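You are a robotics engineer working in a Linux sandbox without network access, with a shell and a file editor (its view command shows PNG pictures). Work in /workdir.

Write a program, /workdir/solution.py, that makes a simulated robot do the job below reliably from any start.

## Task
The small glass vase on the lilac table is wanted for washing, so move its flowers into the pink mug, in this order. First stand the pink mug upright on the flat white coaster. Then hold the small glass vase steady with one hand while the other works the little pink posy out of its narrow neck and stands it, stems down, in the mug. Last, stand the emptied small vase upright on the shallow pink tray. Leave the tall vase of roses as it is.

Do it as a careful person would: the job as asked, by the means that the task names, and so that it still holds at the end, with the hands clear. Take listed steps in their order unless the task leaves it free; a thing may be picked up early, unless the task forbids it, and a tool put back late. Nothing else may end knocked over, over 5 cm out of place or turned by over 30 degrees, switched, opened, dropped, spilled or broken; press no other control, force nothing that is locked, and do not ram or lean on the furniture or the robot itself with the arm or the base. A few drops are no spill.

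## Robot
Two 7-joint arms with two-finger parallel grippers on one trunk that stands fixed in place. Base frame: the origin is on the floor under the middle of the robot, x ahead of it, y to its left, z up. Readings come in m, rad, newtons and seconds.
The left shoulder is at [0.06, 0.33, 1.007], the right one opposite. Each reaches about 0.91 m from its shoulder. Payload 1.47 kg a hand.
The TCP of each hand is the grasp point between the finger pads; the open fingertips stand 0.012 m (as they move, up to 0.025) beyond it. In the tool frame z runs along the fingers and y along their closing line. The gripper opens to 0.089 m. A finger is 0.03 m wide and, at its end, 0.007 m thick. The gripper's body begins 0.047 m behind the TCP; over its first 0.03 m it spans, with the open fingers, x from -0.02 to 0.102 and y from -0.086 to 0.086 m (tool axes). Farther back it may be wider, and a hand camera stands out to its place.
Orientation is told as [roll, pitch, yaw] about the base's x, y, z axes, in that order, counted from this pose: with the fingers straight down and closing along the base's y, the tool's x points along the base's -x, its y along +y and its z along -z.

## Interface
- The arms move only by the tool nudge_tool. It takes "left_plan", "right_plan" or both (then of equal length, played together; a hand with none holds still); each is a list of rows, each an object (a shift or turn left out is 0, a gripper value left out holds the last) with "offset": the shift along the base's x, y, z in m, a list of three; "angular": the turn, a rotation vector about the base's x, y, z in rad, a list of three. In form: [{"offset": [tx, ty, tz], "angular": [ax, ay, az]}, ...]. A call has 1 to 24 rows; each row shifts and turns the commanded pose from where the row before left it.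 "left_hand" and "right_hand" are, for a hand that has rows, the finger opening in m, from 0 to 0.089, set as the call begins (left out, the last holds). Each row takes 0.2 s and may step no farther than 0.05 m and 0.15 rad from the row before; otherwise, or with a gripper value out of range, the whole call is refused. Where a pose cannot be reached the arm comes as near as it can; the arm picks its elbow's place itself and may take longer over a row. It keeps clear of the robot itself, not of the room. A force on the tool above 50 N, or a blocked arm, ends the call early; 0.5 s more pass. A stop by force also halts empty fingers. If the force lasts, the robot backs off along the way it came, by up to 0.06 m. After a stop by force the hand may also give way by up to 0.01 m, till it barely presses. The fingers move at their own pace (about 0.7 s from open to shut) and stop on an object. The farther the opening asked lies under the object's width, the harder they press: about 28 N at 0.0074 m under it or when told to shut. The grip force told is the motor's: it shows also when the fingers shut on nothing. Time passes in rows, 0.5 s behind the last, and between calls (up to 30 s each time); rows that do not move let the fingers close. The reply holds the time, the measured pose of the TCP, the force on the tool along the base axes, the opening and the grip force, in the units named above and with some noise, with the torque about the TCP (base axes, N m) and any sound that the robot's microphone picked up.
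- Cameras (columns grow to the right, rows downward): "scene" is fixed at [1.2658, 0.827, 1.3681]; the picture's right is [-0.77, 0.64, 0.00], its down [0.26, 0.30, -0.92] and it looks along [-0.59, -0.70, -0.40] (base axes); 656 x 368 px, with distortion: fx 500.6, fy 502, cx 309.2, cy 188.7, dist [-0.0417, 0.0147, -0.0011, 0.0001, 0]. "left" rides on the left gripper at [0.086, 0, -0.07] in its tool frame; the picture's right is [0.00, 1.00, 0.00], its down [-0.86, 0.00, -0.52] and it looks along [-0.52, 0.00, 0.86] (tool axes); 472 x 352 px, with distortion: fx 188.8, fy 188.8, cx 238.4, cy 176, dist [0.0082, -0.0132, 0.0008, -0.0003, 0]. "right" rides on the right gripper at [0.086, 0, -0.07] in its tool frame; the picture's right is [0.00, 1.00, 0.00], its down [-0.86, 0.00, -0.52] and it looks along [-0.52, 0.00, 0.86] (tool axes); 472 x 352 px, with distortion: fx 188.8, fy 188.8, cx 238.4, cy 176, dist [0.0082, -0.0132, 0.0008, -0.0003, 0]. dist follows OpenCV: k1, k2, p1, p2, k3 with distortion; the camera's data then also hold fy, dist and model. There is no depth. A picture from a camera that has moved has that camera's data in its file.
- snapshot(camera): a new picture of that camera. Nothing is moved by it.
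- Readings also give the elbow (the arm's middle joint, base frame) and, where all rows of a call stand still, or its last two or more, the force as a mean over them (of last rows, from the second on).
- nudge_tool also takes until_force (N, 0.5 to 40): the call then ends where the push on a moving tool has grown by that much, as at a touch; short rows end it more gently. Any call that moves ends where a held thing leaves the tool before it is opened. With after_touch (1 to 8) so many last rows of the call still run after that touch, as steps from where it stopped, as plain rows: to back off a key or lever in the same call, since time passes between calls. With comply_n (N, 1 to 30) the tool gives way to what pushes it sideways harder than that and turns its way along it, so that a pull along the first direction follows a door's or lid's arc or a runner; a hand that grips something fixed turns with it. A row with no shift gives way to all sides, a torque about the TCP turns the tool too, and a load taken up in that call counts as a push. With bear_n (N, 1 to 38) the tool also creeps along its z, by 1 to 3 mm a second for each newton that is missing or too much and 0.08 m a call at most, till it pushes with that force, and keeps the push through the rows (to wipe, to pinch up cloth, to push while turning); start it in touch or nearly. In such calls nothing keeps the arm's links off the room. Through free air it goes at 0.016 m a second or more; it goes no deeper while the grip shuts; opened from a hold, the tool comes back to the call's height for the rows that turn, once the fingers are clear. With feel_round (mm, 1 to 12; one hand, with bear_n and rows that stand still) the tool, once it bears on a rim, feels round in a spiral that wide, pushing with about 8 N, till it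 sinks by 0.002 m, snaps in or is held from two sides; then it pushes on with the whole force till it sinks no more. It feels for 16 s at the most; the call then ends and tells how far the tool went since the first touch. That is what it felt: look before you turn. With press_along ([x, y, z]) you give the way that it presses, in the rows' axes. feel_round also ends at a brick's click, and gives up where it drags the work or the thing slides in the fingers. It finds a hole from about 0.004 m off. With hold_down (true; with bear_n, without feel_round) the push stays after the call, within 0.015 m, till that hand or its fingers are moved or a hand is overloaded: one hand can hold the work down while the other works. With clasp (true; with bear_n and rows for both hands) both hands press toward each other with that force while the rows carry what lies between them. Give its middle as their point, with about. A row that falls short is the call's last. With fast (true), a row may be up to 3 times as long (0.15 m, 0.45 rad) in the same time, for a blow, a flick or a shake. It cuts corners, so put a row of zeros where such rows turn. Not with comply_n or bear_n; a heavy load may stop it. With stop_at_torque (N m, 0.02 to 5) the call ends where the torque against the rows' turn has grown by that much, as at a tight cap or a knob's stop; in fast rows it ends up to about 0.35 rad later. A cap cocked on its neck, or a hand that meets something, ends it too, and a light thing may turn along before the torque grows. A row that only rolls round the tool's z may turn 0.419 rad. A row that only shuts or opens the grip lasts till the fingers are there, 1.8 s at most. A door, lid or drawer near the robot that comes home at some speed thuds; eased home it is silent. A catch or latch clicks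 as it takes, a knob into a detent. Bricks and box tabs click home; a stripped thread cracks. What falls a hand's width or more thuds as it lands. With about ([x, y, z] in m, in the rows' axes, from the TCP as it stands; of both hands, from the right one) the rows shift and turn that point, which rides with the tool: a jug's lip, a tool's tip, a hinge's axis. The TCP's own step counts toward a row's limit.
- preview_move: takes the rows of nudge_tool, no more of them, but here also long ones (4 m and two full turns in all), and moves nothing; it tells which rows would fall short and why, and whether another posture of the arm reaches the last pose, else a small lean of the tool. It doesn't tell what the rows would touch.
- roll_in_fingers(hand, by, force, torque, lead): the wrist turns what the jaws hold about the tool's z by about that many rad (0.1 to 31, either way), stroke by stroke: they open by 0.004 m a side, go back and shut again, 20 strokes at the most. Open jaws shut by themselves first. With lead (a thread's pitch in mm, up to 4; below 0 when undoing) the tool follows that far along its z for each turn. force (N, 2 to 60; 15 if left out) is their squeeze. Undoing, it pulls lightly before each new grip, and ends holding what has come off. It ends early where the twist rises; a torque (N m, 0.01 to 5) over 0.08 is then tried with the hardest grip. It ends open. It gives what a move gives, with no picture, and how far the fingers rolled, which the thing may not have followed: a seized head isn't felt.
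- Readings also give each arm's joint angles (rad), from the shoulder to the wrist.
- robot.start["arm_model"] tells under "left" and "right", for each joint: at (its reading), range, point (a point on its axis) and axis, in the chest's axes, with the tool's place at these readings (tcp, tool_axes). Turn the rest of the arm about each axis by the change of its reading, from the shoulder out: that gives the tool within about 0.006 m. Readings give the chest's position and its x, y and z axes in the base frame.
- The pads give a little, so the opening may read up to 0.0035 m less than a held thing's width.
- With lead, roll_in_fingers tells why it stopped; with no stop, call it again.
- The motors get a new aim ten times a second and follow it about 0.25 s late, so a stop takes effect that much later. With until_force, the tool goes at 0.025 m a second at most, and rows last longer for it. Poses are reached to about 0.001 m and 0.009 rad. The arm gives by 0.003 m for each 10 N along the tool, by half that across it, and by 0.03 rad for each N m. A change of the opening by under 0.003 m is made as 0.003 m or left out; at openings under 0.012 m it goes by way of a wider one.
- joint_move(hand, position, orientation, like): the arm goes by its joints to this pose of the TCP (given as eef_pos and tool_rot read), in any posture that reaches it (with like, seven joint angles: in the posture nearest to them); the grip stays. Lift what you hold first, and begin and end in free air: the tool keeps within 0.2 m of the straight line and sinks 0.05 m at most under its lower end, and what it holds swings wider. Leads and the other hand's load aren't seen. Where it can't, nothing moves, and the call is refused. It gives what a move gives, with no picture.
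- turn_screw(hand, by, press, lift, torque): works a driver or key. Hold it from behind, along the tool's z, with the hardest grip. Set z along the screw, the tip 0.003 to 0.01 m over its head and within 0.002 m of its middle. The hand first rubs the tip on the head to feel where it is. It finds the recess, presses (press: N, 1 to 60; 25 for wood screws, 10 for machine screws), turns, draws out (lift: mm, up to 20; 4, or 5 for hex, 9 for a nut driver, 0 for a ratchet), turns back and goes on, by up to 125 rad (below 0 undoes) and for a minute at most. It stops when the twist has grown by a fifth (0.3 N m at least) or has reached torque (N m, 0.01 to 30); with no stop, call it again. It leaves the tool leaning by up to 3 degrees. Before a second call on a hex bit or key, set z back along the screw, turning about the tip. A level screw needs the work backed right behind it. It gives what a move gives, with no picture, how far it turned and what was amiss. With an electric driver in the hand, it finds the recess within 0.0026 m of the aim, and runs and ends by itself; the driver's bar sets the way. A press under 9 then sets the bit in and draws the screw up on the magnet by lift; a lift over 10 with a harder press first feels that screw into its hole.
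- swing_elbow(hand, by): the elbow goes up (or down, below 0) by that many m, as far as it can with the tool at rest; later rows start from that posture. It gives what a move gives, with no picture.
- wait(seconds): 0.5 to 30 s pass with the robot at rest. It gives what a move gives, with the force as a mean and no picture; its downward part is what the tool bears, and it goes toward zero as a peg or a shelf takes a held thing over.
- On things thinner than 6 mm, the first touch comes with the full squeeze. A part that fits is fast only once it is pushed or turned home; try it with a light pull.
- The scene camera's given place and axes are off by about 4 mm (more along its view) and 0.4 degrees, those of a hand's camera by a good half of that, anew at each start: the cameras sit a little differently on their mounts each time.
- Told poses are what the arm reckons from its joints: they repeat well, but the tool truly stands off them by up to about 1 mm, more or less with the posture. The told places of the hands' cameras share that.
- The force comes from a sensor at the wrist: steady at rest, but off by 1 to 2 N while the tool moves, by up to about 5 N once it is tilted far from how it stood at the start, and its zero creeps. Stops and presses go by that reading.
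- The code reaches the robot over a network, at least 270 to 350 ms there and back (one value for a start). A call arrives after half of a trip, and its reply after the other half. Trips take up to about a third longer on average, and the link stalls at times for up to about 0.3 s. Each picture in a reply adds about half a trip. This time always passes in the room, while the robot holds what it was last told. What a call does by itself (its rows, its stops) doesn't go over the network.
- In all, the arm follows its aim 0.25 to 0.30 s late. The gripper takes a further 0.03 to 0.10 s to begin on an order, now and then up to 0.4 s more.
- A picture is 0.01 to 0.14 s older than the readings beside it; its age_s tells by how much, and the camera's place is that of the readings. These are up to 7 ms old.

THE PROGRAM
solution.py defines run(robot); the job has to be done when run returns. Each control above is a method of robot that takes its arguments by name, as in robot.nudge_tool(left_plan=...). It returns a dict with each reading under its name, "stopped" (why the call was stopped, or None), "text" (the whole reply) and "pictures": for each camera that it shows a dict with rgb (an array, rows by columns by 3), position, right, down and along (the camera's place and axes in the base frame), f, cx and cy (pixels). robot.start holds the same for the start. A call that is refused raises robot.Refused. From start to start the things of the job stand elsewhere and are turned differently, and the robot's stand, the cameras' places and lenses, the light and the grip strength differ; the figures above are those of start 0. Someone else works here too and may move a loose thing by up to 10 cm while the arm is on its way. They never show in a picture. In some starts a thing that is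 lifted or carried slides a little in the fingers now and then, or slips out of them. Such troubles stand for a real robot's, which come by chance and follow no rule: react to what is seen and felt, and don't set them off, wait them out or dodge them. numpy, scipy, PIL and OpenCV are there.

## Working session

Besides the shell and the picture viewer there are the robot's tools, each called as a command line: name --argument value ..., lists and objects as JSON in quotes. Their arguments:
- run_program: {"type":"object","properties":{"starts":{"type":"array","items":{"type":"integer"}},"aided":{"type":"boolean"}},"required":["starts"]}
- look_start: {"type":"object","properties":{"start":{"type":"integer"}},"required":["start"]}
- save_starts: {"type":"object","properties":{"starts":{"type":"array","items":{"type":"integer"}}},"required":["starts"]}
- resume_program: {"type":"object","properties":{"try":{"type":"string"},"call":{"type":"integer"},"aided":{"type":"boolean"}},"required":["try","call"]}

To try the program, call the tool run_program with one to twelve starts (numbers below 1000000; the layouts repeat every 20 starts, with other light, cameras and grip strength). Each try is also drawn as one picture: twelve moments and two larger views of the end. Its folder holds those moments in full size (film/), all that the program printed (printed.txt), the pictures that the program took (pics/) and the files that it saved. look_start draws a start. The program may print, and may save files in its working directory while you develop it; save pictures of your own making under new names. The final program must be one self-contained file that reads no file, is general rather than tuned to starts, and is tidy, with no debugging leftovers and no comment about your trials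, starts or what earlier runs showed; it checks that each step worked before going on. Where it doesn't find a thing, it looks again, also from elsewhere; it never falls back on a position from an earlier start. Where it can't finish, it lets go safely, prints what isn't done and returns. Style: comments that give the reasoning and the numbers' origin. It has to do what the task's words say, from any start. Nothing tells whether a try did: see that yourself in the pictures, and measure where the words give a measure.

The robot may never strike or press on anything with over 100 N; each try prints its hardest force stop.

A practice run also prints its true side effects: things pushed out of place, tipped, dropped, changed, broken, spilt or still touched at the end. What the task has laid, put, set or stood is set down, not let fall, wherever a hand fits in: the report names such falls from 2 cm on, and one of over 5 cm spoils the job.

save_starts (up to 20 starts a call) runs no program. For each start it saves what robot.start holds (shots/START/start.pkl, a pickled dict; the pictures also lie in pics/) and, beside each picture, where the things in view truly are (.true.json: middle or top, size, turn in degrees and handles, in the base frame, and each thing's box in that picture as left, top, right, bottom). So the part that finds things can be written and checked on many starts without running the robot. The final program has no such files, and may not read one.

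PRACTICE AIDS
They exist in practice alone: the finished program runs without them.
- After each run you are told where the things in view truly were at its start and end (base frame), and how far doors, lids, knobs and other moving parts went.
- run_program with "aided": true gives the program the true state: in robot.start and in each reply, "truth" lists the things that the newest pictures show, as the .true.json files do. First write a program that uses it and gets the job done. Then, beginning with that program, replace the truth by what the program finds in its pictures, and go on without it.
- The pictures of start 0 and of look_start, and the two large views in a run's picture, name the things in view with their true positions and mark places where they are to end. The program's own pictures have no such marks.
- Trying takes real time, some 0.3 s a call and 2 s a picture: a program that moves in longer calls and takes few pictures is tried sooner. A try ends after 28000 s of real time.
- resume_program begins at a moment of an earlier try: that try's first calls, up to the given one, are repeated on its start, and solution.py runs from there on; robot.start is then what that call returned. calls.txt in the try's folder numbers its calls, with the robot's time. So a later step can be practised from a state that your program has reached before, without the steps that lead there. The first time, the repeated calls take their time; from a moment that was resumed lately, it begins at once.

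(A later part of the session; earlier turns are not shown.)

```bash
cd /workdir/dev; cat src/c_plan.py
```

```text
# ---------------------------------------------------------------------------------------------
# Planning
# ---------------------------------------------------------------------------------------------

TIGHT = 0.008    # the least gap accepted: about twice the cameras' error
ROOMY = 0.025    # a wider gap than this is no better
BLOCKED = -1.0
HANDLE_ASIDE = deg(54)   # up to this far off the fingers' direction the mug's handle misses them by 2 cm


def room_at(side, name, grips, opening, prisms, other_balls=None):
    """The gap around a hand that comes down from above and runs up to these grips."""
    before, near = run_up(name, grips)
    poses = np.concatenate([np.linspace(aloft(before), before, 4)[:-1], np.linspace(before, near, 4), [grips]])
    room = gap(arm_balls(side, poses, opening), prisms, other_balls).min(0)
    return np.where(spare_reach(side, poses).min(0) > 0.001, np.minimum(room, ROOMY), BLOCKED)


def awkwardness(side, grips):
    """A cost for the wrist.  A level hand in line with its arm is at the limit of two wrist joints,
    so a yaw some 30 degrees inward of the arm is best; a stretched arm has no play left."""
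    inward = INWARD[side] * (grips[..., 3] - bearing(side, grips))
    return (0.3 * np.abs(inward - deg(30)) + 0.3 * (inward < deg(12))
            + np.maximum(0, 1 - spare_reach(side, grips) / 0.03))


def cost_of(side, grips, room):
    return np.where(room >= TIGHT, awkwardness(side, grips) + 2 * (1 - room / ROOMY), np.inf)


def cheapest_first(cost, most):
    """The indices of the possible choices in an array of costs."""
    order = np.argsort(cost, axis=None)[:most]
    return [np.unravel_index(i, cost.shape) for i in order if np.isfinite(cost.flat[i])]


def level_yaws(side, place):
    """Yaws for a nearly level hand: inward of the arm, since the wrist cannot swing through that line."""
    return bearing(side, place)[..., None] + INWARD[side] * deg(np.arange(4, 75, 5))


def carry_path(side, start, end, opening, load, prisms, other_balls):
    """Waypoints from start to end that keep the arm and its load clear: straight if that is roomy,
    else by the best single corner.  load gives the load's balls at the hand's poses."""
    def room(waypoints):
        poses = between(waypoints, 10)
        balls = np.concatenate([arm_balls(side, poses, opening), load(poses)], -2)
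        gaps = np.where(spare_reach(side, poses) > 0.001, gap(balls, prisms, other_balls), BLOCKED)
        return np.minimum(gaps.min(0), ROOMY)

    straight = room([start, end])
    if straight >= min(0.015, room([start, start]), room([end, end])) - 0.001 and straight >= TIGHT / 2:
        return [start, end]
    x, y, yaw = np.meshgrid(np.arange(0.5, 0.9, 0.055), np.arange(-0.27, 0.33, 0.055),
                            np.linspace(start[3], end[3], 3))
    corners = stack(x, y, max(start[2], end[2]), yaw, start[4]).reshape(-1, 5)
    rooms = room([np.broadcast_to(start, corners.shape), corners, np.broadcast_to(end, corners.shape)])
    length = apart(corners, start) + apart(corners, end)
    best = np.argmin(np.where(rooms >= TIGHT / 2, length - 10 * rooms, np.inf))
    if rooms[best] >= max(TIGHT / 2, straight + 0.002):
        return [start, corners[best], end]
    return [start, end] if straight >= TIGHT / 2 else None


def load_of(name, turn=0.0, with_posy=False):
    return lambda poses: placed(outline(name, with_posy), carried(name, poses, turn))


def low_carry(side, grip, release, name, load, prisms, other_balls):
    """The whole way from a grip to the release, or None."""
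    path = carry_path(side, shifted(grip, up=LIFT), shifted(release, up=LIFT + grip[2] - release[2]),
                      WIDTH[name], load, prisms, other_balls)
    return path and [grip, *path, release]


def handle_off_line(place, handle):
    """How far a mug's handle is from pointing away from the right hand when that comes level."""
    return np.abs(wrap(handle - bearing("right", place) - deg(20)))


def mug_moves(side, things, goal, other_balls, grip=None):
    """Ways to stand the mug at goal, the best first; from the given grip, if it is held already.

    The pitch stays the same all the way, which keeps the mug upright.  The handle has to lie
    ahead of the fingers, and to end pointing away from the right arm, so that those fingers can
    later pass down beside the mug."""
    mug = things["mug"]
    around = solids(things, without=("mug", "handle"))
    if grip is None:
        pitch = deg(np.arange(30, 76, 5))[:, None]
        grips = grip_pose("mug", mug, bearing(side, mug) + INWARD[side] * deg(np.arange(-100, 141, 10)), pitch)
        aside = np.abs(wrap(mug[3] - grips[..., 3]))
        take = (cost_of(side, grips, room_at(side, "mug", grips, OPEN, around, other_balls))
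                + np.where(aside < HANDLE_ASIDE, 0.5 * aside, np.inf) + np.abs(pitch - deg(55)))
    else:
        pitch, grips, take = grip[4].reshape(1, 1), grip.reshape(1, 1, 5), np.zeros((1, 1))
    turn = wrap(mug[3] - grips[..., 3])
    releases = grip_pose("mug", goal, bearing(side, goal) + INWARD[side] * deg(np.arange(-70, 81, 10)), pitch)
    put = cost_of(side, releases, room_at(side, "mug", releases, OPEN, around, other_balls))
    handle = releases[:, None, :, 3] + turn[:, :, None]
    off_line = handle_off_line(goal, handle)
    standing = placed(outline("mug"), stack(goal[0], goal[1], goal[2] + 0.005, handle))
    fits = gap(standing, solids(things, without=("mug", "handle", "coaster"))) >= TIGHT
    cost = take[:, :, None] + put[:, None, :] + np.where(fits & (off_line < HANDLE_ASIDE), 0.6 * off_line, np.inf)
    for p, i, j in cheapest_first(cost, 12):
        way = low_carry(side, grips[p, i], releases[p, j], "mug", load_of("mug", turn[p, i]), around, other_balls)
        if way:
            yield way


def vase_moves(side, things, goal, other_balls, grip=None):
    """Ways to stand the vase at goal, the best first; from the given grip, if it is held already."""
    around = solids(things, without=("vase", "heads"))
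    if grip is None:
        # A steeper hand gets its box over the tray; at 20 degrees its palm is just under the heads.
        pitch = np.array([[HOLD_PITCH], [deg(14)]])
        grips = grip_pose("vase", things["vase"], level_yaws(side, things["vase"]), pitch)
        take = cost_of(side, grips, room_at(side, "vase", grips, OPEN, around, other_balls)) + 4 * pitch
    else:
        pitch, grips, take = grip[4].reshape(1, 1), grip.reshape(1, 1, 5), np.zeros((1, 1))
    releases = grip_pose("vase", goal, level_yaws(side, goal), pitch)
    put = cost_of(side, releases, room_at(side, "vase", releases, OPEN, around, other_balls))
    for p, i, j in cheapest_first(take[:, :, None] + put[:, None, :], 4):
        way = low_carry(side, grips[p, i], releases[p, j], "vase", load_of("vase", with_posy="heads" in things),
                        around, other_balls)
        if way:
            yield way


def two_hand_costs(things, spots):
    """For the vase at each spot: the left hand's grips on it, the right hand's grips on the stems,
    and the cost of every pair of them."""
    around = solids(things, without=("vase", "heads"))
    holds = grip_pose("vase", spots[:, None], level_yaws("left", spots), HOLD_PITCH)
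    pinches = grip_pose("stems", spots[:, None], level_yaws("right", spots), 0.0)
    left = cost_of("left", holds, room_at("left", "vase", holds, OPEN, around))
    right = cost_of("right", pinches, room_at("right", "stems", pinches, STEMS_OPENING, around))
    angle = pinches[:, None, :, 3] - holds[:, :, None, 3]
    crowding = np.where(angle >= HANDS_APART, 2 * np.maximum(0, HANDS_APART + deg(10) - angle), np.inf)
    return holds, pinches, left[:, :, None] + right[:, None, :] + crowding


# In the right hand the stems lie this far ahead of the TCP and end this far below it.
STEMS_AHEAD, STEMS_BELOW = 0.008, 0.078
# The open fingers go down this far beside the mug, to get out from under the flower heads.
DUCK = 0.028


def posy_load(poses):
    centre = shifted(poses, ahead=STEMS_AHEAD)
    balls = rings((0.02, 0.004 - STEMS_BELOW), (0.015, -0.04), (HEADS_RADIUS, 0.015), (HEADS_RADIUS, 0.045))
    return placed(balls, centre[..., :4])


def posy_moves(things, start, left_balls):
    """Ways for the right hand from start to the pose where it lets the posy go, the best first."""
    mug = things["mug"]
    rim = mug[2] + MUG_HEIGHT
    yaws = bearing("right", mug) + deg(np.arange(4, 75, 5))
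    releases = shifted(stack(mug[0], mug[1], rim + FINGER_HALF_WIDTH + 0.002, yaws, 0), ahead=-STEMS_AHEAD)
    room = room_at("right", "stems", shifted(releases, up=-DUCK), OPEN, solids(things, without=("mug", "heads")), left_balls)
    cost = cost_of("right", shifted(releases, up=-DUCK), room)
    height = rim + STEMS_BELOW + 0.018
    raised = shifted(start, up=max(0, height - start[2]))
    for (i,) in cheapest_first(cost, 4):
        path = carry_path("right", raised, shifted(releases[i], up=height - releases[i, 2]), 0.03, posy_load,
                          solids(things, without=("heads",)), left_balls)
        if path:
            yield [start, *path, releases[i]]


def pulled_out(pinch):
    """The right hand's pose once the stems' ends are a finger's breadth over the vase's lip."""
    return shifted(pinch, ahead=-0.02, up=0.078, right=0.004)


def two_hand_plans(things, spot):
    """Pairs of the left hand's hold and the right hand's pinch for the vase at spot, from which the
    posy can go on to the mug, the best first."""
    holds, pinches, cost = two_hand_costs(things, spot[None])
    for _, i, j in cheapest_first(cost, 4):
        hold, pinch = holds[0, i], pinches[0, j]
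        # The way is checked from the height of the left hand's camera on, where the posy is free of it.
        start = shifted(pulled_out(pinch), up=0.03)
        way = next(posy_moves({**things, "vase": spot}, start, arm_balls("left", hold, WIDTH["vase"])), None)
        if way:
            yield hold, pinch, way


def free_spots(things, later, keep_clear=None):
    """Spots for the vase, the best first: on the open table, near to where it stands, and with room
    for both hands once the things stand as in later.  With keep_clear (balls that the mug's move
    sweeps) spots without that room follow as a last resort."""
    x, y = np.meshgrid(np.arange(0.56, 0.85, 0.025), np.arange(-0.2, 0.31, 0.025))
    spots = stack(x, y, TABLE, 0).reshape(-1, 4)
    standing = placed(outline("vase", with_posy=True), spots + [0, 0, 0.003, 0])
    room = gap(standing, solids(things, without=("vase", "heads")), keep_clear)
    spots = spots[(room >= ROOMY * 0.9) & (apart(spots, things["coaster"]) > 0.11)]
    cost = two_hand_costs(later, spots)[2].min((1, 2))
    if keep_clear is not None:
        cost = np.minimum(cost, 10)
    for (i,) in cheapest_first(cost + 3 * apart(spots, things["vase"]), 60):
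        if cost[i] == 10 or next(two_hand_plans(later, spots[i]), None):
            yield spots[i]
```

```bash
cd /workdir/dev; cat src/d_arms.py
```

```text
# ---------------------------------------------------------------------------------------------
# Moving the arms
# ---------------------------------------------------------------------------------------------

# The length of a row, which lasts 0.2 s.
BRISK, STEADY, CAREFUL, CREEP = 0.045, 0.022, 0.01, 0.002
FINGERS_DOWN = np.diag([-1.0, 1.0, -1.0])    # the tool's axes where its orientation reads zero


def subdivided(waypoints, step):
    """Evenly spaced poses along the legs.  A turn of 3 rad counts as a metre, and no row may turn
    by more than 0.15 rad."""
    poses = []
    for a, b in zip(waypoints, waypoints[1:]):
        length, turn = np.linalg.norm(b[:3] - a[:3]), np.linalg.norm(b[3:] - a[3:])
        rows = max(1, length / step, turn / min(0.13, 6 * step))
        poses += list(np.linspace(a, b, int(np.ceil(rows)) + 1)[1:])
    return poses


class Arms:
    """The robot's controls in terms of five-number poses, and its newest readings."""

    def __init__(self, robot):
        self.robot = robot
        self.readings = dict(robot.start)
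        self.home_joints = {}

    def call(self, control, **arguments):
        reply = getattr(self.robot, control)(**arguments)
        self.readings.update(reply)
        return reply

    def frame(self, side):
        """The TCP and the tool's axes (as rows)."""
        rotation = Rotation.from_euler("xyz", self.readings[f"{side}_tool_rot"]).as_matrix()
        return np.array(self.readings[f"{side}_eef_pos"]), (rotation @ FINGERS_DOWN).T

    def pose(self, side):
        position, (x, y, z) = self.frame(side)
        yaw = HOME[side][3] + wrap(np.arctan2(y[0], -y[1]) - HOME[side][3])
        return np.array([*position, yaw, np.arctan2(-z[2], x[2])])

    def opening(self, side):
        return self.readings[f"{side}_opening"]

    def balls(self, side):
        return arm_balls(side, self.pose(side), self.opening(side))

    def rows(self, side, poses):
        frames = [self.frame(side)] + [(pose[:3], axes(pose)) for pose in poses]
        return [{"offset": (b - a).tolist(), "angular": Rotation.from_matrix(to.T @ fro).as_rotvec().tolist()}
                for (a, fro), (b, to) in zip(frames, frames[1:])]

    def can_follow(self, side, waypoints):
        """Ask the robot whether the arm can pass through these poses.  A preview takes 24 rows, so
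        the spare ones go to the legs that turn most."""
        points = [self.pose(side), *waypoints]
        turns = np.linalg.norm(np.diff(points, axis=0)[:, 3:], axis=1) + 0.01
        counts = 1 + np.floor((24 - len(waypoints)) * turns / turns.sum()).astype(int)
        poses = np.concatenate([np.linspace(a, b, n + 1)[1:] for a, b, n in zip(points, points[1:], counts)])
        reply = self.robot.preview_move(**{f"{side}_plan": self.rows(side, poses)})
        return not reply.get(f"{side} hand would fall short")

    def send(self, side, poses, opening=None, touch=None):
        """Play the poses, 24 to a call.  Gives the reason for an early stop, or None."""
        for first in range(0, len(poses), 24):
            arguments = {f"{side}_plan": self.rows(side, poses[first:first + 24])}
            if opening is not None:
                arguments[f"{side}_hand"] = float(opening)
            if touch:
                arguments["until_force"] = touch
            stopped = self.call("nudge_tool", **arguments)["stopped"]
            if stopped:
                return stopped
        return None

    def move(self, side, waypoints, step, opening=None, touch=None):
        """Go through the waypoints, and make sure of having got there."""
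        stopped = self.send(side, subdivided([self.pose(side), *waypoints], step), opening, touch)
        miss = self.pose(side) - waypoints[-1]
        if np.linalg.norm(miss[:3]) > 0.006 or np.linalg.norm(miss[3:]) > deg(4):
            raise Trouble(f"the {side} hand did not get where it was sent ({stopped or 'out of reach'})")

    def lower_until_touch(self, side, pose):
        """Creep toward the pose; tells whether something was felt.  4 N is twice the sensor's
        error on the move."""
        near = shifted(pose, up=min(0.01, self.pose(side)[2] - pose[2]))
        poses = subdivided([self.pose(side), near], 2 * CREEP) + subdivided([near, pose], CREEP)
        return bool(self.send(side, poses, touch=4.0))

    def fingers(self, side, opening):
        """Set the fingers, and give the opening at which they came to rest."""
        self.call("nudge_tool", **{f"{side}_plan": [{"offset": [0, 0, 0]}] * 2, f"{side}_hand": float(opening)})
        return self.opening(side)

    def unfold(self, side):
        """Go home by the joints, which also restores the posture that the plans count on."""
        rotation = Rotation.from_matrix(axes(HOME[side]).T @ FINGERS_DOWN)
        self.call("joint_move", hand=side, position=HOME[side][:3].tolist(),
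                  orientation=rotation.as_euler("xyz").tolist(), like=HOME_POSTURE)
        self.home_joints[side] = self.joints(side)

    def joints(self, side):
        return np.array(self.readings[f"{side}_joint angles"])
```

```bash
cd /workdir/dev; cat src/f_job.py; cat src/y_log.py; cat src/e_stub.py
```

```text
# ---------------------------------------------------------------------------------------------
# The job
# ---------------------------------------------------------------------------------------------

MOVED = 0.015        # a thing that is found this far from where it was needs a new plan
MUG_BALANCE = 0.007
BIAS = 0.018
SQUEEZE = 0.008      # the fingers are asked this far under a thing's width: the full grip


def on_coaster(things):
    return things["coaster"] + [0, 0, COASTER_HEIGHT, 0]


def on_tray(things):
    return things["tray"] + [0, 0, TRAY_FLOOR, 0]


def toward_handle(mug, distance):
    return mug + [distance * np.cos(mug[3]), distance * np.sin(mug[3]), 0, 0]


def mug_is_placed(things):
    return apart(toward_handle(things["mug"], MUG_BALANCE), things["coaster"]) < 0.012


def posy_is_placed(things):
    return apart(things["heads"], things["mug"]) < MUG_RADIUS + 0.02 and things["heads"][2] > TABLE + MUG_HEIGHT


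def vase_is_placed(things):
    return apart(things["vase"], things["tray"]) < 0.02


STEPS = {"the pink mug is not on the coaster": mug_is_placed,
         "the posy is not in the mug": posy_is_placed,
         "the small vase is not on the tray": vase_is_placed}


def whole_route(name, way):
    """A way from grip to release, with the hand's coming and going."""
    before, after = run_up(name, way[0])[0], run_up(name, way[-1])[0]
    return [aloft(before), before, *way, after, aloft(after)]


class Job:
    def __init__(self, robot):
        self.arms = Arms(robot)
        self.eyes = Eyes(self.arms)
        self.things = {}
        self.after = {}        # side: the name of what it last reached for
        self.held = {}         # side: the name of what it holds
        self.way_back = {}     # side: the poses that lead back to where it took that

    def look(self):
        self.things = self.eyes.look(self.held)
        return self.things

    def first_possible(self, side, name, ways):
        return next((way for way in ways if self.arms.can_follow(side, whole_route(name, way))), None)

    def other_balls(self, side):
        return self.arms.balls(OTHER[side])

    # ----- What one hand does with one thing -----

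    def approach(self, side, name, grip, opening, ignore):
        """Come down behind the grip and run up to it.  From above, and again at the start of the
        run-up, the hand looks whether all is still as planned, and corrects its aim."""
        thing = "vase" if name == "stems" else name
        self.after[side] = name
        planned = self.things[thing]
        for high in (True, False):
            before = run_up(name, grip)[0]
            self.arms.move(side, [aloft(before) if high else before], BRISK if high else STEADY, opening)
            things = self.look()
            grip = grip_pose(name, things[thing], grip[3], grip[4])
            if apart(things[thing], planned) > MOVED or abs(wrap(things[thing][3] - planned[3])) > deg(15):
                raise Trouble(f"the {thing} has been moved")
            if room_at(side, name, grip, opening, solids(things, without=ignore)) < TIGHT / 3:
                raise Trouble(f"something is in the {side} hand's way")
        return grip

    def take(self, side, name, grip):
        ignore = ("mug", "handle") if name == "mug" else ("vase", "heads")
        grip = self.approach(side, name, grip, OPEN, ignore)
        self.arms.move(side, [*run_up(name, grip), grip], CAREFUL, touch=6.0 if name == "mug" else None)
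        self.close_on(side, name, grip)
        return grip

    def close_on(self, side, name, grip):
        if abs(self.arms.fingers(side, WIDTH[name] - SQUEEZE) - WIDTH[name]) > 0.005:
            raise Trouble(f"the {side} hand did not get hold of the {name}")
        self.held[side], self.way_back[side] = name, [grip]

    def check_grip(self, side):
        """Empty fingers go on to the opening that was asked of them."""
        name = self.held[side]
        if self.arms.opening(side) < (0.004 if name == "stems" else WIDTH[name] - SQUEEZE + 0.002):
            del self.held[side]
            raise Trouble(f"the {name} slipped from the {side} hand")

    def carry(self, side, waypoints, step=STEADY):
        self.way_back[side][:0] = [*waypoints[-2::-1], self.arms.pose(side)]
        try:
            self.arms.move(side, waypoints, step)
        finally:
            self.check_grip(side)

    def set_down(self, side, release):
        """Lower the load by touch, since it may have slid in the fingers, and open the hand."""
        if apart(self.arms.pose(side), release) > 0.002:
            self.arms.move(side, [shifted(release, up=self.arms.pose(side)[2] - release[2])], CAREFUL)
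        self.arms.lower_until_touch(side, shifted(release, up=-0.004))
        self.let_go(side)

    def let_go(self, side):
        self.arms.fingers(side, OPEN)
        self.held.pop(side, None)

    def back_off(self, side):
        self.arms.move(side, run_up(self.after[side], self.arms.pose(side))[::-1], CAREFUL)

    def go_home(self, side):
        self.arms.move(side, [aloft(self.arms.pose(side)), HOME[side]], BRISK)
        if np.abs(self.arms.joints(side) - self.arms.home_joints[side]).max() > 0.3:
            self.arms.unfold(side)

    def deliver(self, side, moves, goal_of, way):
        """Carry what the hand holds to its goal.  Over the goal it looks once more."""
        name = self.held[side]
        goal = goal_of(self.things)
        for _ in range(4):
            self.carry(side, way[1:-1])
            now = goal_of(self.look())
            if apart(now, goal) < MOVED:
                if goal_of is on_coaster:
                    self.seat_mug(side)
                else:
                    self.set_down(side, grip_pose(name, now, way[-1][3], way[-1][4]))
                self.back_off(side)
                return self.go_home(side)
            goal = now
            grip = shifted(self.arms.pose(side), up=-LIFT)
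            way = next(moves(side, self.things, goal, self.other_balls(side), grip), None)
            if way is None:
                break
        raise Trouble(f"there is no way to the {name}'s place")

    def seat_mug(self, side):
        """Set the mug down with its weight over the coaster's middle.  On the cloth the two can go on
        rocking and creep away together, so the open hand watches, and seats a creeping mug anew."""
        yaw, pitch = self.arms.pose(side)[3:]
        for tries_left in range(3, -1, -1):
            seat = toward_handle(np.append(on_coaster(self.things)[:3], self.things["mug"][3]), -MUG_BALANCE)
            self.set_down(side, grip_pose("mug", seat, yaw, pitch))
            first = self.look()["mug"]
            self.arms.call("wait", seconds=2.0)
            if apart(self.look()["mug"], first) < 0.0012 or not tries_left:
                return
            grip = grip_pose("mug", self.things["mug"], yaw, pitch)
            self.arms.move(side, [grip], CAREFUL)
            self.close_on(side, "mug", grip)
            self.carry(side, [shifted(grip, up=0.006)], CAREFUL)

    def transfer(self, side, name, moves, goal_of, way):
        grip = self.take(side, name, way[0])
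        self.deliver(side, moves, goal_of, [grip, shifted(grip, up=LIFT), *way[2:]])

    # ----- The steps -----

    def put_vase_aside(self, spots):
        for spot in spots:
            for side in ("left", "right"):
                way = self.first_possible(side, "vase", vase_moves(side, self.things, spot, self.other_balls(side)))
                if way:
                    return self.transfer(side, "vase", vase_moves, lambda things: spot, way)
        raise Trouble("there is no free spot for the vase")

    def move_mug(self):
        """Straight onto the coaster if a hand can; else a turn on the spot brings the handle round.
        Where only the flowers are in the way of either, they are put aside first."""
        things, mug = self.things, self.things["mug"]
        bare = {name: place for name, place in things.items() if name not in ("vase", "heads")}
        goals = [on_coaster] + [lambda things: mug] * int(handle_off_line(mug, mug[3]) > HANDLE_ASIDE)
        for goal_of, obstacles, side in product(goals, (things, bare), ("right", "left")):
            way = self.first_possible(side, "mug", mug_moves(side, obstacles, goal_of(things), self.other_balls(side)))
            if way and obstacles is things:
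                return self.transfer(side, "mug", mug_moves, goal_of, way)
            if way:
                turn = mug[3] - way[0][3]
                poses = between(whole_route("mug", way)[1:-1], 5)
                swept = np.concatenate([arm_balls(side, poses, OPEN), load_of("mug", turn)(poses)], -2).reshape(-1, 4)
                low = swept[:, 2] - swept[:, 3] < FLY - 0.06
                later = {**things, "mug": carried("mug", way[-1], turn)}
                return self.put_vase_aside(free_spots(things, later, swept[low]))
        raise Trouble("no hand can bring the mug to the coaster")

    def move_posy(self):
        for hold, pinch, way in two_hand_plans(self.things, self.things["vase"]):
            if (self.arms.can_follow("left", whole_route("vase", [hold]))
                    and self.arms.can_follow("right", whole_route("stems", [pinch, *way]))):
                break
        else:
            return self.put_vase_aside(free_spots(self.things, self.things))
        hold = self.take("left", "vase", hold)
        self.arms.lower_until_touch("left", shifted(hold, up=-0.005))
        self.pull_posy_out(pinch)
        self.stand_posy_in_mug()
        if not posy_is_placed(self.look()):
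            raise Trouble("the posy did not stay in the mug")
        way = next(vase_moves("left", self.things, on_tray(self.things), self.other_balls("left"),
                              self.arms.pose("left")), None)
        if way is None:
            raise Trouble("the vase has to be gripped anew to reach the tray")
        self.deliver("left", vase_moves, on_tray, way)

    def pull_posy_out(self, pinch):
        pinch = self.approach("right", "stems", pinch, STEMS_OPENING, ("vase", "heads"))
        # The fingers come in a little low, under the heads, and rise over the vase's lip to shut.
        self.arms.move("right", [*run_up("stems", pinch), pinch], CAREFUL)
        if self.arms.fingers("right", 0.0) < 0.008:
            raise Trouble("the right hand missed the stems")
        self.held["right"], self.way_back["right"] = "stems", [pinch]
        # The posy now leans forward.  Drawn back against the vase's wall, it comes upright again.
        out = pulled_out(pinch)
        self.carry("right", [shifted(pinch, ahead=-0.029, up=0.003), shifted(out, up=-0.068), out], 0.006)

    def stand_posy_in_mug(self):
        for _ in range(4):
            mug = self.look()["mug"]
            start = shifted(self.arms.pose("right"), up=max(0, TABLE + 0.193 - self.arms.pose("right")[2]))
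            way = next(posy_moves(self.things, start, self.arms.balls("left")), None)
            if way is None:
                break
            self.carry("right", way[:-1])
            now = self.look()["mug"]
            if apart(now, mug) < MOVED:
                release = way[-1] + [*(now - mug)[:2], 0, 0, 0]
                self.carry("right", [shifted(release, up=way[-2][2] - release[2]), release], CAREFUL)
                release = shifted(release, ahead=-BIAS)
                self.carry("right", [release], 0.005)
                for opening in (0.055, OPEN):
                    self.arms.fingers("right", opening)
                del self.held["right"]
                ducked = shifted(release, up=-DUCK)
                self.arms.move("right", [ducked, run_up("stems", ducked)[0]], CAREFUL)
                return self.go_home("right")
        raise Trouble("there is no way to the mug")

    def move_vase(self):
        for side in ("left", "right"):
            ways = vase_moves(side, self.things, on_tray(self.things), self.other_balls(side))
            way = self.first_possible(side, "vase", ways)
            if way:
                return self.transfer(side, "vase", vase_moves, on_tray, way)
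        raise Trouble("no hand can bring the vase to the tray")

    def withdraw(self):
        """Put back what the hands hold, and bring them home, whatever else fails on the way."""
        for side in ("right", "left"):
            with suppress(Trouble):
                if side in self.held:
                    *way, grip = self.way_back[side]
                    self.arms.move(side, way or [grip], STEADY)
                    self.set_down(side, grip)
            self.let_go(side)
            with suppress(Trouble):
                if self.arms.pose(side)[2] < FLY - 0.05:
                    self.back_off(side)
            with suppress(Trouble):
                self.go_home(side)


def run(robot):
    job = Job(robot)
    for side in HOME:
        job.arms.unfold(side)
    undone = list(STEPS)
    for _ in range(8):
        try:
            things = job.look()
            undone = [complaint for complaint, is_done in STEPS.items() if not is_done(things)]
            if not undone:
                return print("Done: the posy stands in the mug on the coaster, the vase on the tray.")
            if not mug_is_placed(things):
                job.move_mug()
            elif not posy_is_placed(things):
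                job.move_posy()
            else:
                job.move_vase()
        except Trouble as trouble:
            print(f"Starting over: {trouble}.")
            job.withdraw()
    print("Not done:", "; ".join(undone))

# ---- dev logging ----
import pickle,sys,traceback
LOG=open('log.txt','w');TH={};LOOKS=[]
LIMIT=210
class Stop(Exception):pass
def note(*a):print(*a,file=LOG,flush=True)
def brief(t):
    return '[%s] y%d t%d'%(' '.join('%.0f'%(1000*v) for v in t['centre']),t['yaw'],t['tilt'])
SHORT={'mug':'mug','coaster':'coa','small glass vase':'vase','pink posy':'posy','nib drying tray':'tray'}
LASTP={}
def absorb(rep):
    out=''
    for t in rep.get('truth') or []:
        TH[t['name']]=t
        if t['name'] in SHORT:
            b=brief(t)
            o=LASTP.get(t['name'])
            if o is None or np.abs(np.array(o['centre'])-t['centre']).max()>0.0015 or abs(o['tilt']-t['tilt'])>1 or abs(o['yaw']-t['yaw'])>3:
                out+=' %s%s'%(SHORT[t['name']],b);LASTP[t['name']]=t
    return out
_call=Arms.call;NC=[0]
def call(self,control,**a):
    rep=_call(self,control,**a);NC[0]+=1
    ch=absorb(rep)
    if self.readings['clock']>LIMIT:raise Stop
    if control in('snapshot','wait'):
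        if ch:note('   snap',ch)
        return rep
    side=a.get('hand') or ('left' if 'left_plan' in a else 'right')
    p=self.pose(side);fr=[f.name for f in traceback.extract_stack()[:-1] if f.name not in('call','send','run','<module>','move','_run_code','_run_module_as_main')][-2:]
    if any(f.name in('pull_posy_out','stand_posy_in_mug') for f in traceback.extract_stack()) and p[2]<0.97:
        a=deg(TH['pink posy']['yaw']);r=axes(p)@(np.array(TH['pink posy']['centre'])-0.006*np.array([np.cos(a),np.sin(a),0])-p[:3])*1000
        ch+=' REL(f%.0f s%.0f u%.0f) t%d'%(r[2],r[1],r[0],TH['pink posy']['tilt'])
    note('%d %.0fs %s %s (%.0f %.0f %.0f y%.0f p%.0f) o%.0f F%s%s%s'%(NC[0],rep['clock'],'/'.join(fr),side[0],*(1000*p[:3]),*np.degrees(p[3:]),1000*self.opening(side),
        np.round(rep[side+'_force']).astype(int).tolist(),' STOP:'+rep['stopped'][:90] if rep['stopped'] else '',ch))
    return rep
Arms.call=call
_can=Arms.can_follow
def can(self,side,w):
    r=_can(self,side,w)
    if not r:note('preview refuses',side,' '.join('(%.2f %.2f %.2f y%.0f p%.0f)'%(*p[:3],*np.degrees(p[3:])) for p in w[2:-2]))
    return r
Arms.can_follow=can
_run=run
def run(robot):
    note('start',absorb(robot.start))
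    C0=true_things(TH)['coaster']
    global print
    import builtins
    def print(*a,**k):
        builtins.print(*a,**k)
        if 'file' not in k:builtins.print('##',*a,file=LOG,flush=True)
    try:_run(robot)
    except Stop:print('cut off')
    except Exception:traceback.print_exc(file=LOG);print('CRASH')
    finally:
        T=true_things(TH);note('END coaster drift %.0f mug-coa %.0f posy tilt %d posy-mug %.0f vase-tray %.0f vase tilt %d'%(1000*apart(T['coaster'],C0),1000*apart(T['mug'],T['coaster']),TH['pink posy']['tilt'],1000*apart(T['heads'],T['mug']),1000*apart(T['vase'],T['tray']),TH['small glass vase']['tilt']))
        pickle.dump(LOOKS,open('looks.pkl','wb'))
def true_things(th):
    T={}
    t=th['mug'];a=deg(t['yaw']);T['mug']=np.array([t['centre'][0]-.019*np.cos(a),t['centre'][1]-.019*np.sin(a),TABLE,a])
    for n,k in (('coaster','coaster'),('tray','nib drying tray'),('vase','small glass vase')):
        T[n]=np.array([*th[k]['centre'][:2],TABLE,deg(th[k]['yaw']) if n!='vase' else 0])
    if apart(T['mug'],T['coaster'])<0.03:T['mug'][2]+=COASTER_HEIGHT
    t=th['pink posy'];c=np.array(t['centre'])
    T['heads']=np.array([c[0],c[1],c[2]+0.04*np.cos(deg(t['tilt'])),0])
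    if apart(T['heads'],T['vase'])<0.03 and t['tilt']>5:
        T['heads'][:2]+=unit(c[:2]-T['vase'][:2])*0.04*np.sin(deg(t['tilt']))
    return T
class Eyes:
    def __init__(self,arms):self.arms=arms
    def look(self,held):
        pics={c:self.arms.call('snapshot',camera=c)['pictures'][c] for c in('scene','left','right')}
        r={k:v for k,v in self.arms.readings.items() if k not in('pictures','text','truth','arm_model')}
        LOOKS.append(dict(pics=pics,readings=r,held=dict(held),truth=dict(TH),where=[f.name for f in traceback.extract_stack()][-4:-2]))
        note('look',len(LOOKS)-1)
        return true_things(TH)
```

```bash
cd /workdir/dev; cat src/e_eyes.py
```

```text
# ---------------------------------------------------------------------------------------------
# Seeing: each thing's outline is fitted to the pictures of all three cameras at once
# ---------------------------------------------------------------------------------------------

# What the arms can reach of the table, as its middle and its half sizes.
WORK_AREA, WORK_REACH = np.array([0.71, 0.02, TABLE, 0]), (0.29, 0.46)
NEAR = 0.016         # a thing is first sought this close to where it is expected
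FAR = 0.13
CLEAR = 0.3
STAY = {"heads": 0.06, "mug": 0.06, "vase": 0.06, "tray": 0.2, "coaster": 0.2}
NAMES = ("heads", "mug", "vase", "tray", "coaster")      # the taller ones first, since they hide the others
SYMMETRY = {"coaster": deg(90), "tray": deg(180)}


SPHERE = unit(np.array([corner for corner in product((-1, 0, 1), repeat=3) if any(corner)]))


def ramp(value, zero_at, one_at):
    return np.clip((value - zero_at) / (one_at - zero_at), 0, 1)


class View:
    """A picture as maps of colour, with its camera and with what stands in that camera's way."""

    def __init__(self, picture, arms, shift):
        self.picture, self.position = picture, np.array(picture["position"])
        self.axes = np.array([picture["right"], picture["down"], picture["along"]])
        self.centre = np.array([picture["cx"], picture["cy"]]) + shift
        self.maps = self.colour_maps(picture["rgb"])
        self.arms_depth = self.depth_image(arms[:, None, :3] + (arms[:, None, 3:] + 0.005) * SPHERE)
        if np.linalg.norm(arms[:, :3] - self.position, axis=1).min() < 0.1:
            self.arms_depth[-40:] = 0        # a hand's camera has the palm in its lowest rows
        self.depth = self.arms_depth

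    def colour_maps(self, rgb):
        """Colours are logarithms, relative to the runner's white stripes.  As (magenta, warmth, light):
        pink stripes and tray (0.18, 0.2, -0.2), lilac table (0.2, -0.1, -0.3), mug (0.35, 0.3, -0.6),
        its lining (0, 0.15, -0.6), flower heads (0.45, 0.6, -1.2), coaster (0, -0.07, 0.1)."""
        colour = np.log(cv2.GaussianBlur(rgb.astype(np.float32), (0, 0), 0.6) + 4)
        u, v, depth = self.project(grid(WORK_AREA, (0.3, 0.3), 0.005)[:, :3])
        table = sample(colour, u, v)[(depth > 0) & (sample(np.ones_like(colour[..., 0]), u, v) == 1)]
        plain = table[np.abs(table @ [0.5, -1, 0.5]) < 0.06]
        if len(plain) > 50:
            colour -= np.median(plain[plain[:, 1] >= np.median(plain[:, 1])], axis=0)
        red, green, blue = cv2.split(colour)
        magenta, warmth, light = (red + blue) / 2 - green, red - blue, (red + green + blue) / 3
        petals = ramp(red - green - 0.4 * light, 0.85, 1.05) * ramp(magenta, 0.15, 0.25)
        glaze = ramp(red - green + magenta, 0.46, 0.6) * (1 - petals)
        table = ramp(light, -1.3, -1.0) * ramp(warmth, 0.45, 0.33) * ramp(red - green + magenta, 0.62, 0.5)
        return {"table": table, "glaze": glaze, "petals": petals,
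                "plain": table * ramp(magenta, 0.13, 0.06),
                "pink": ramp(magenta, 0.05, 0.11) * ramp(warmth, -0.02, 0.1) * (1 - petals),
                "handle": ramp(red - green, 0.15, 0.4) * (1 - petals),
                "petals": petals,
                # These count by their difference across an edge; a difference of 1 is a clear one.
                "magenta": magenta / 0.12, "green": -magenta / 0.12, "blue": blue / 0.15,
                "dim": (0.25 * green - 1.25 * red) / 0.15}     # blind to the runner's stripes

    def project(self, points):
        p = self.picture
        x, y, depth = np.moveaxis(((points - self.position) @ self.axes.T).astype(np.float32), -1, 0)
        x, y = (np.clip(c / np.maximum(depth, 0.001), -2, 2) for c in (x, y))
        k1, k2, p1, p2, k3 = map(float, p["dist"])
        r2 = np.minimum(x * x + y * y, 2.6)      # the lens model holds no farther than the corners
        k = 1 + r2 * (k1 + r2 * (k2 + r2 * k3))
        return (p["f"] * (x * k + 2 * p1 * x * y + p2 * (r2 + 2 * x * x)) + self.centre[0],
                p["fy"] * (y * k + p1 * (r2 + 2 * y * y) + 2 * p2 * x * y) + self.centre[1], depth)

    def depth_image(self, bodies):
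        """How far away the nearest of these convex bodies is in each pixel; each is given by points."""
        image = np.full(self.picture["rgb"].shape[:2], np.inf, np.float32)
        u, v, depth = self.project(bodies)
        corners = np.stack([u, v], -1).round().astype(np.int32)
        for i in np.argsort(-depth.mean(-1)):
            if depth[i].min() > 0:
                cv2.fillConvexPoly(image, cv2.convexHull(corners[i]), float(depth[i].min()))
        return image

    def hide(self, things, sought):
        """Let the arms and all things but the sought one block the view."""
        self.depth = np.minimum(self.arms_depth, self.depth_image(bodies_of(things, sought)))

    def pixels(self, points):
        """Where the points fall, and whether they are in sight."""
        u, v, depth = self.project(points)
        return u, v, (depth > 0.02) & (depth < sample(self.depth, u, v, cv2.INTER_NEAREST))


def sample(image, u, v, how=cv2.INTER_LINEAR):
    rows = (-1, u.shape[-1])
    values = cv2.remap(image, u.astype(np.float32).reshape(rows), v.astype(np.float32).reshape(rows), how)
    return values.reshape(u.shape + image.shape[2:])


def grid(middle, reach, step, turns=(0.0,)):
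    """Places around a middle."""
    x, y = (step * np.arange(-round(r / step), round(r / step) + 1) for r in np.broadcast_to(reach, 2))
    x, y, turn = np.meshgrid(x, y, turns)
    return (middle + stack(x, y, 0, turn)).reshape(-1, 4)


def arc(radius, height, first, last, count, rise=0.0):
    """Points of an outline, each followed by its outward direction; x points at the camera."""
    turns = deg(np.linspace(first, last, count))
    c, s = np.cos(turns), np.sin(turns)
    return np.concatenate([stack(radius * c, radius * s, height), unit(stack(c, s, rise))], -1)


def flanks(radius, heights):
    return np.concatenate([arc(radius, height, -90, 90, 2) for height in heights])


def rectangle(half_x, half_y, height):
    along, sign = np.meshgrid(np.linspace(-0.8, 0.8, 6), (-1, 1))
    return np.concatenate([stack(sign * half_x, along * half_y, height, sign, 0, 0),
                           stack(along * half_x, sign * half_y, height, 0, sign, 0)]).reshape(-1, 6)


def filling(half_x, half_y, height):
    """Points within a rectangle, in a spiral that no stripes can line up with."""
    n = np.arange(40)
    x, y = np.cos(2.4 * n), np.sin(2.4 * n)
    scale = np.sqrt((n + 0.5) / len(n)) / np.maximum(np.abs(x), np.abs(y))
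    return stack(x * scale * (half_x - 0.006), y * scale * (half_y - 0.006), height, 0, 0, 0)


# Each part of an outline: its points, the colour just inside, the map that falls across it, and the
# sines of the camera's elevation at which it is useless and at which it is good.
FROM_ABOVE, FROM_ASIDE, ALWAYS = (0.15, 0.4), (0.93, 0.85), (-2, -1)
GLASS = [(np.concatenate([flanks(VASE_RADIUS, (0.012, 0.02, 0.028, 0.036, 0.044, 0.052)),
                          arc(0.024, 0.002, -60, 60, 5, -1)]), None, "dim", ALWAYS)]
OUTLINES = {
    "heads": [(arc(0.046, 0, 0, 337.5, 16), "petals", "petals", ALWAYS)],
    "mug": [(arc(0.0372, MUG_HEIGHT, 0, 340, 18), "plain", "green", FROM_ABOVE),
            (np.concatenate([flanks(MUG_RADIUS, (0.012, 0.026, 0.04, 0.054, 0.068)),
                             arc(0.037, 0.003, -60, 60, 6, -1)]), "glaze", "magenta", FROM_ASIDE)],
    "tray": [(rectangle(*TRAY_HALF, TRAY_HEIGHT * 0.6), "pink", "pink", ALWAYS),
             (filling(*TRAY_HALF, TRAY_HEIGHT * 0.6), "pink", None, ALWAYS)],
    "coaster": [(rectangle(COASTER_HALF, COASTER_HALF, COASTER_HEIGHT), "plain", "blue", FROM_ABOVE),
                (filling(COASTER_HALF, COASTER_HALF, COASTER_HEIGHT), "plain", None, FROM_ABOVE)],
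    "vase": GLASS + [(arc(0.024, VASE_HEIGHT, 120, 240, 5, 1), None, "dim", ALWAYS)],
    "vase with stems": GLASS + [(flanks(0.005, (0.02, 0.028, 0.047, 0.055)), None, "dim", ALWAYS)],
}


def rate(model, views, places, margin, nearness=0):
    """The evidence for a thing at each place, and how many views' worth of its outline is in sight.

    Colours are read at the margin's distance inside and outside of the outline.  A point scores
    1 for a clear edge, -0.5 for a wrong colour, and 0 if it is hidden."""
    evidence, in_sight = np.zeros((2, len(places)))
    total = sum(len(points) for points, _, contrast, _ in OUTLINES[model] if contrast)
    for view in views:
        ray = view.position - places[:, :3] - [0, 0, OUTLINES[model][0][0][0, 2]]
        distance = np.linalg.norm(ray, axis=1)
        facing = places if model in SYMMETRY else stack(*places[:, :3].T, np.arctan2(ray[:, 1], ray[:, 0]))
        width = max(margin, 1.3 * np.median(distance) / view.picture["f"])      # at least a pixel
        for points, colour, contrast, elevations in OUTLINES[model]:
            inside, outside = (with_radius(points[:, :3] + side * width * points[:, 3:], 0) for side in (-1, 1))
            u, v, seen = view.pixels(placed(inside, facing)[..., :3])
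            edge = 0
            if contrast:
                u_out, v_out, seen_out = view.pixels(placed(outside, facing)[..., :3])
                edge = np.clip(sample(view.maps[contrast], u, v) - sample(view.maps[contrast], u_out, v_out), -1, 1)
                seen &= seen_out
            score = edge - 0.25
            if colour:
                right = sample(view.maps[colour], u, v)
                wrong = np.maximum(sample(view.maps["table"], u, v) - right, 0)
                score = right * edge - (0.5 if contrast else 1.2) * wrong
            share = ramp(ray[:, 2] / distance, *elevations) / total
            evidence += share * (seen * score).sum(1) * (0.4 / distance.mean()) ** nearness
            in_sight += share * seen.sum(1) * bool(contrast)
    return evidence, in_sight


def search(model, views, middle, reach, stay=0.0):
    """The best place within reach of a middle, and its evidence.  The best spots of a coarse grid are
    followed down to a millimetre, where near cameras count most.  Each centimetre away from the
    middle costs the evidence given as stay."""
    def rated(places, margin, nearness):
        margin = max(margin, 0.014 * (model == "heads"))         # the petals make a ragged outline
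        turned = np.abs(places[:, 3] - middle[3]) * COASTER_HALF
        return rate(model, views, places, margin, nearness)[0] - stay * np.hypot(apart(places, middle), turned) / 0.01

    coarse = 0.005 if model.startswith("vase") or stay else 0.01
    turns = np.arange(0, SYMMETRY[model], deg(15)) if model in SYMMETRY and not stay else (0.0,)
    places = grid(middle, reach, coarse, turns)
    ratings = np.concatenate([rated(part, coarse, 0) for part in np.array_split(places, 1 + len(places) // 2000)])
    results = []
    for _ in range(1 if stay else 3):
        place = places[np.argmax(ratings)]
        ratings[apart(places, place) < 0.03] = -np.inf
        for step in (0.0035, 0.0012):
            around = grid(place, 2 * step, step, np.arange(-2, 3) * step / COASTER_HALF if model in SYMMETRY else (0.0,))
            fine = rated(around, 1.3 * step, 1.5)
            place = np.average(around, axis=0, weights=np.exp((fine - fine.max()) / 0.02))
        results.append((place, rated(place[None], 0.005, 0)[0]))
    return max(results, key=lambda result: result[1])


def bodies_of(things, but=None):
    """Points around each of the things that can hide others, with 2 mm to spare."""
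    shapes = {"mug": (MUG_RADIUS, 0, MUG_HEIGHT), "vase": (VASE_RADIUS, 0, VASE_HEIGHT),
              "heads": (HEADS_RADIUS - 0.005, -0.02, HEADS_HALF_HEIGHT)}
    return np.reshape([[things[name][:3] + arc(radius + 0.002, height, 0, 330, 12)[:, :3] for height in heights]
                       for name, (radius, *heights) in shapes.items() if name in things and name != but], (-1, 24, 3))


def handle_turn(views, mug, stay):
    """The turn at which the mug's handle shows best beside its body.  Any other than the given one
    costs up to stay."""
    bow, turns = deg(np.linspace(-60, 60, 7)), deg(np.arange(-180, 180, 4.0))
    handle = stack(MUG_RADIUS + 0.033 * np.cos(bow), 0, 0.052 + 0.033 * np.sin(bow), 0)
    points = placed(handle, mug + stack(0, 0, 0, turns))[..., :3]
    evidence = np.zeros(len(turns))
    for view in views:
        u, v, seen = view.pixels(points)
        body = view.depth_image(bodies_of({"mug": mug}))
        seen &= np.isinf(sample(body, u, v, cv2.INTER_NEAREST))
        ray = view.position - mug[:3] - [0, 0, MUG_HEIGHT]
        # A level view cannot tell a handle that points at it from one that points away.
        evidence += ramp(unit(ray)[2], 0.2, 0.6) * 0.4 / np.linalg.norm(ray) * (seen * (sample(view.maps["handle"], u, v) - 0.55)).mean(1)
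    evidence = np.convolve(np.pad(evidence, 1, "wrap"), [0.25, 0.5, 0.25], "valid")
    return wrap(mug[3] + turns[np.argmax(evidence - stay * np.minimum(1, np.abs(turns) / deg(45)))])


def posy_is_in_vase(things):
    """So it is taken to be wherever the flowers stand and the mug is not under them."""
    return "heads" in things and ("mug" not in things or apart(things["heads"], things["mug"]) > 0.06)


class Eyes:
    def __init__(self, arms):
        self.arms = arms
        self.shifts = {}

    def look(self, expected, in_hand):
        """Where the things are.  One that is hidden is taken to be where it is expected; one that
        is in no picture although its place is in plain sight is left out."""
        balls = np.concatenate([self.arms.balls(side) for side in HOME])
        views = [View(self.arms.call("snapshot", camera=name)["pictures"][name], balls, self.shifts.get(name, 0))
                 for name in ("scene", "left", "right")]
        things = dict(expected)
        stacked = {"mug", "coaster"} <= set(expected) - in_hand and apart(expected["mug"], expected["coaster"]) < 0.025
        for name in NAMES:
            if name in in_hand:
                continue
            for view in views:
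                view.hide(things, name)
            if name == "coaster" and stacked and "mug" in things:
                place = self.find_coaster_under_mug(views, expected, things["mug"])
            else:
                place = self.find(name, views, things, "heads" not in in_hand and posy_is_in_vase(things))
            things.pop(name, None)
            if place is not None:
                things[name] = place
        if not self.shifts and len(things) == len(NAMES):
            self.shifts["scene"] = self.align(views[0], things)
        return things

    def find(self, name, views, things, with_stems):
        model, expected = name, things.get(name)
        middle, reach = WORK_AREA + [0, 0, HEADS_ABOVE_FOOT * (name == "heads"), 0], WORK_REACH
        if expected is not None:
            middle, reach = expected, FAR
        if name == "vase" and with_stems:
            # The glass is faint, but it can only be under its flowers.
            model, middle, reach = "vase with stems", np.array([*things["heads"][:2], TABLE, 0]), 0.04
        place, evidence, in_sight, stay = None, 0, 0, 0
        if expected is not None:
            (place, evidence), stay = search(model, views, expected, NEAR, STAY[name]), 0.25
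            in_sight = rate(model, views, place[None], 0.005)[1][0]
            self.note[name] = [evidence, in_sight]
        if place is None or evidence < 0.35 * in_sight or apart(place, expected) > NEAR:
            elsewhere, other = search(model, views, middle, reach)
            self.note[name] = self.note.get(name, []) + ['G', other]
            if other > max(evidence, 0) + CLEAR:
                place, evidence, stay = elsewhere, other, 0
        if place is None or evidence < -0.3:
            return None
        if name == "mug":
            place[3] = handle_turn(views, place, stay)
        return place

    def find_coaster_under_mug(self, views, expected, mug):
        """Only its corners show, and the white stripes mimic those.  So it goes where the mug creeps,
        unless the mug has jumped and the whole coaster is plain to see where it was."""
        self.note["coaster"] = [1]
        if apart(mug, expected["mug"]) > NEAR:
            place, evidence = search("coaster", views, expected["coaster"], NEAR, STAY["coaster"])
            self.note["coaster"] = [evidence, 'J']
            if evidence > 2 * CLEAR:
                return place
        return expected["coaster"] + [*(mug - expected["mug"])[:2], 0, 0]

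    def align(self, scene, things):
        """The far-off scene camera errs by up to 2 cm on the table.  This is the shift of its picture
        that makes it agree with the hands' cameras."""
        shifts, centre, evidence = grid(np.zeros(4), 8, 1)[:, :2], scene.centre, 0
        for name in ("mug", "tray", "coaster"):
            scene.hide(things, name)
            scene.centre = (centre + shifts).T[:, :, None]
            evidence += rate(name, [scene], np.tile(things[name], (len(shifts), 1)), 0.004)[0]
            scene.centre = centre
        return np.average(shifts, axis=0, weights=np.exp((evidence - evidence.max()) / 0.05))
```

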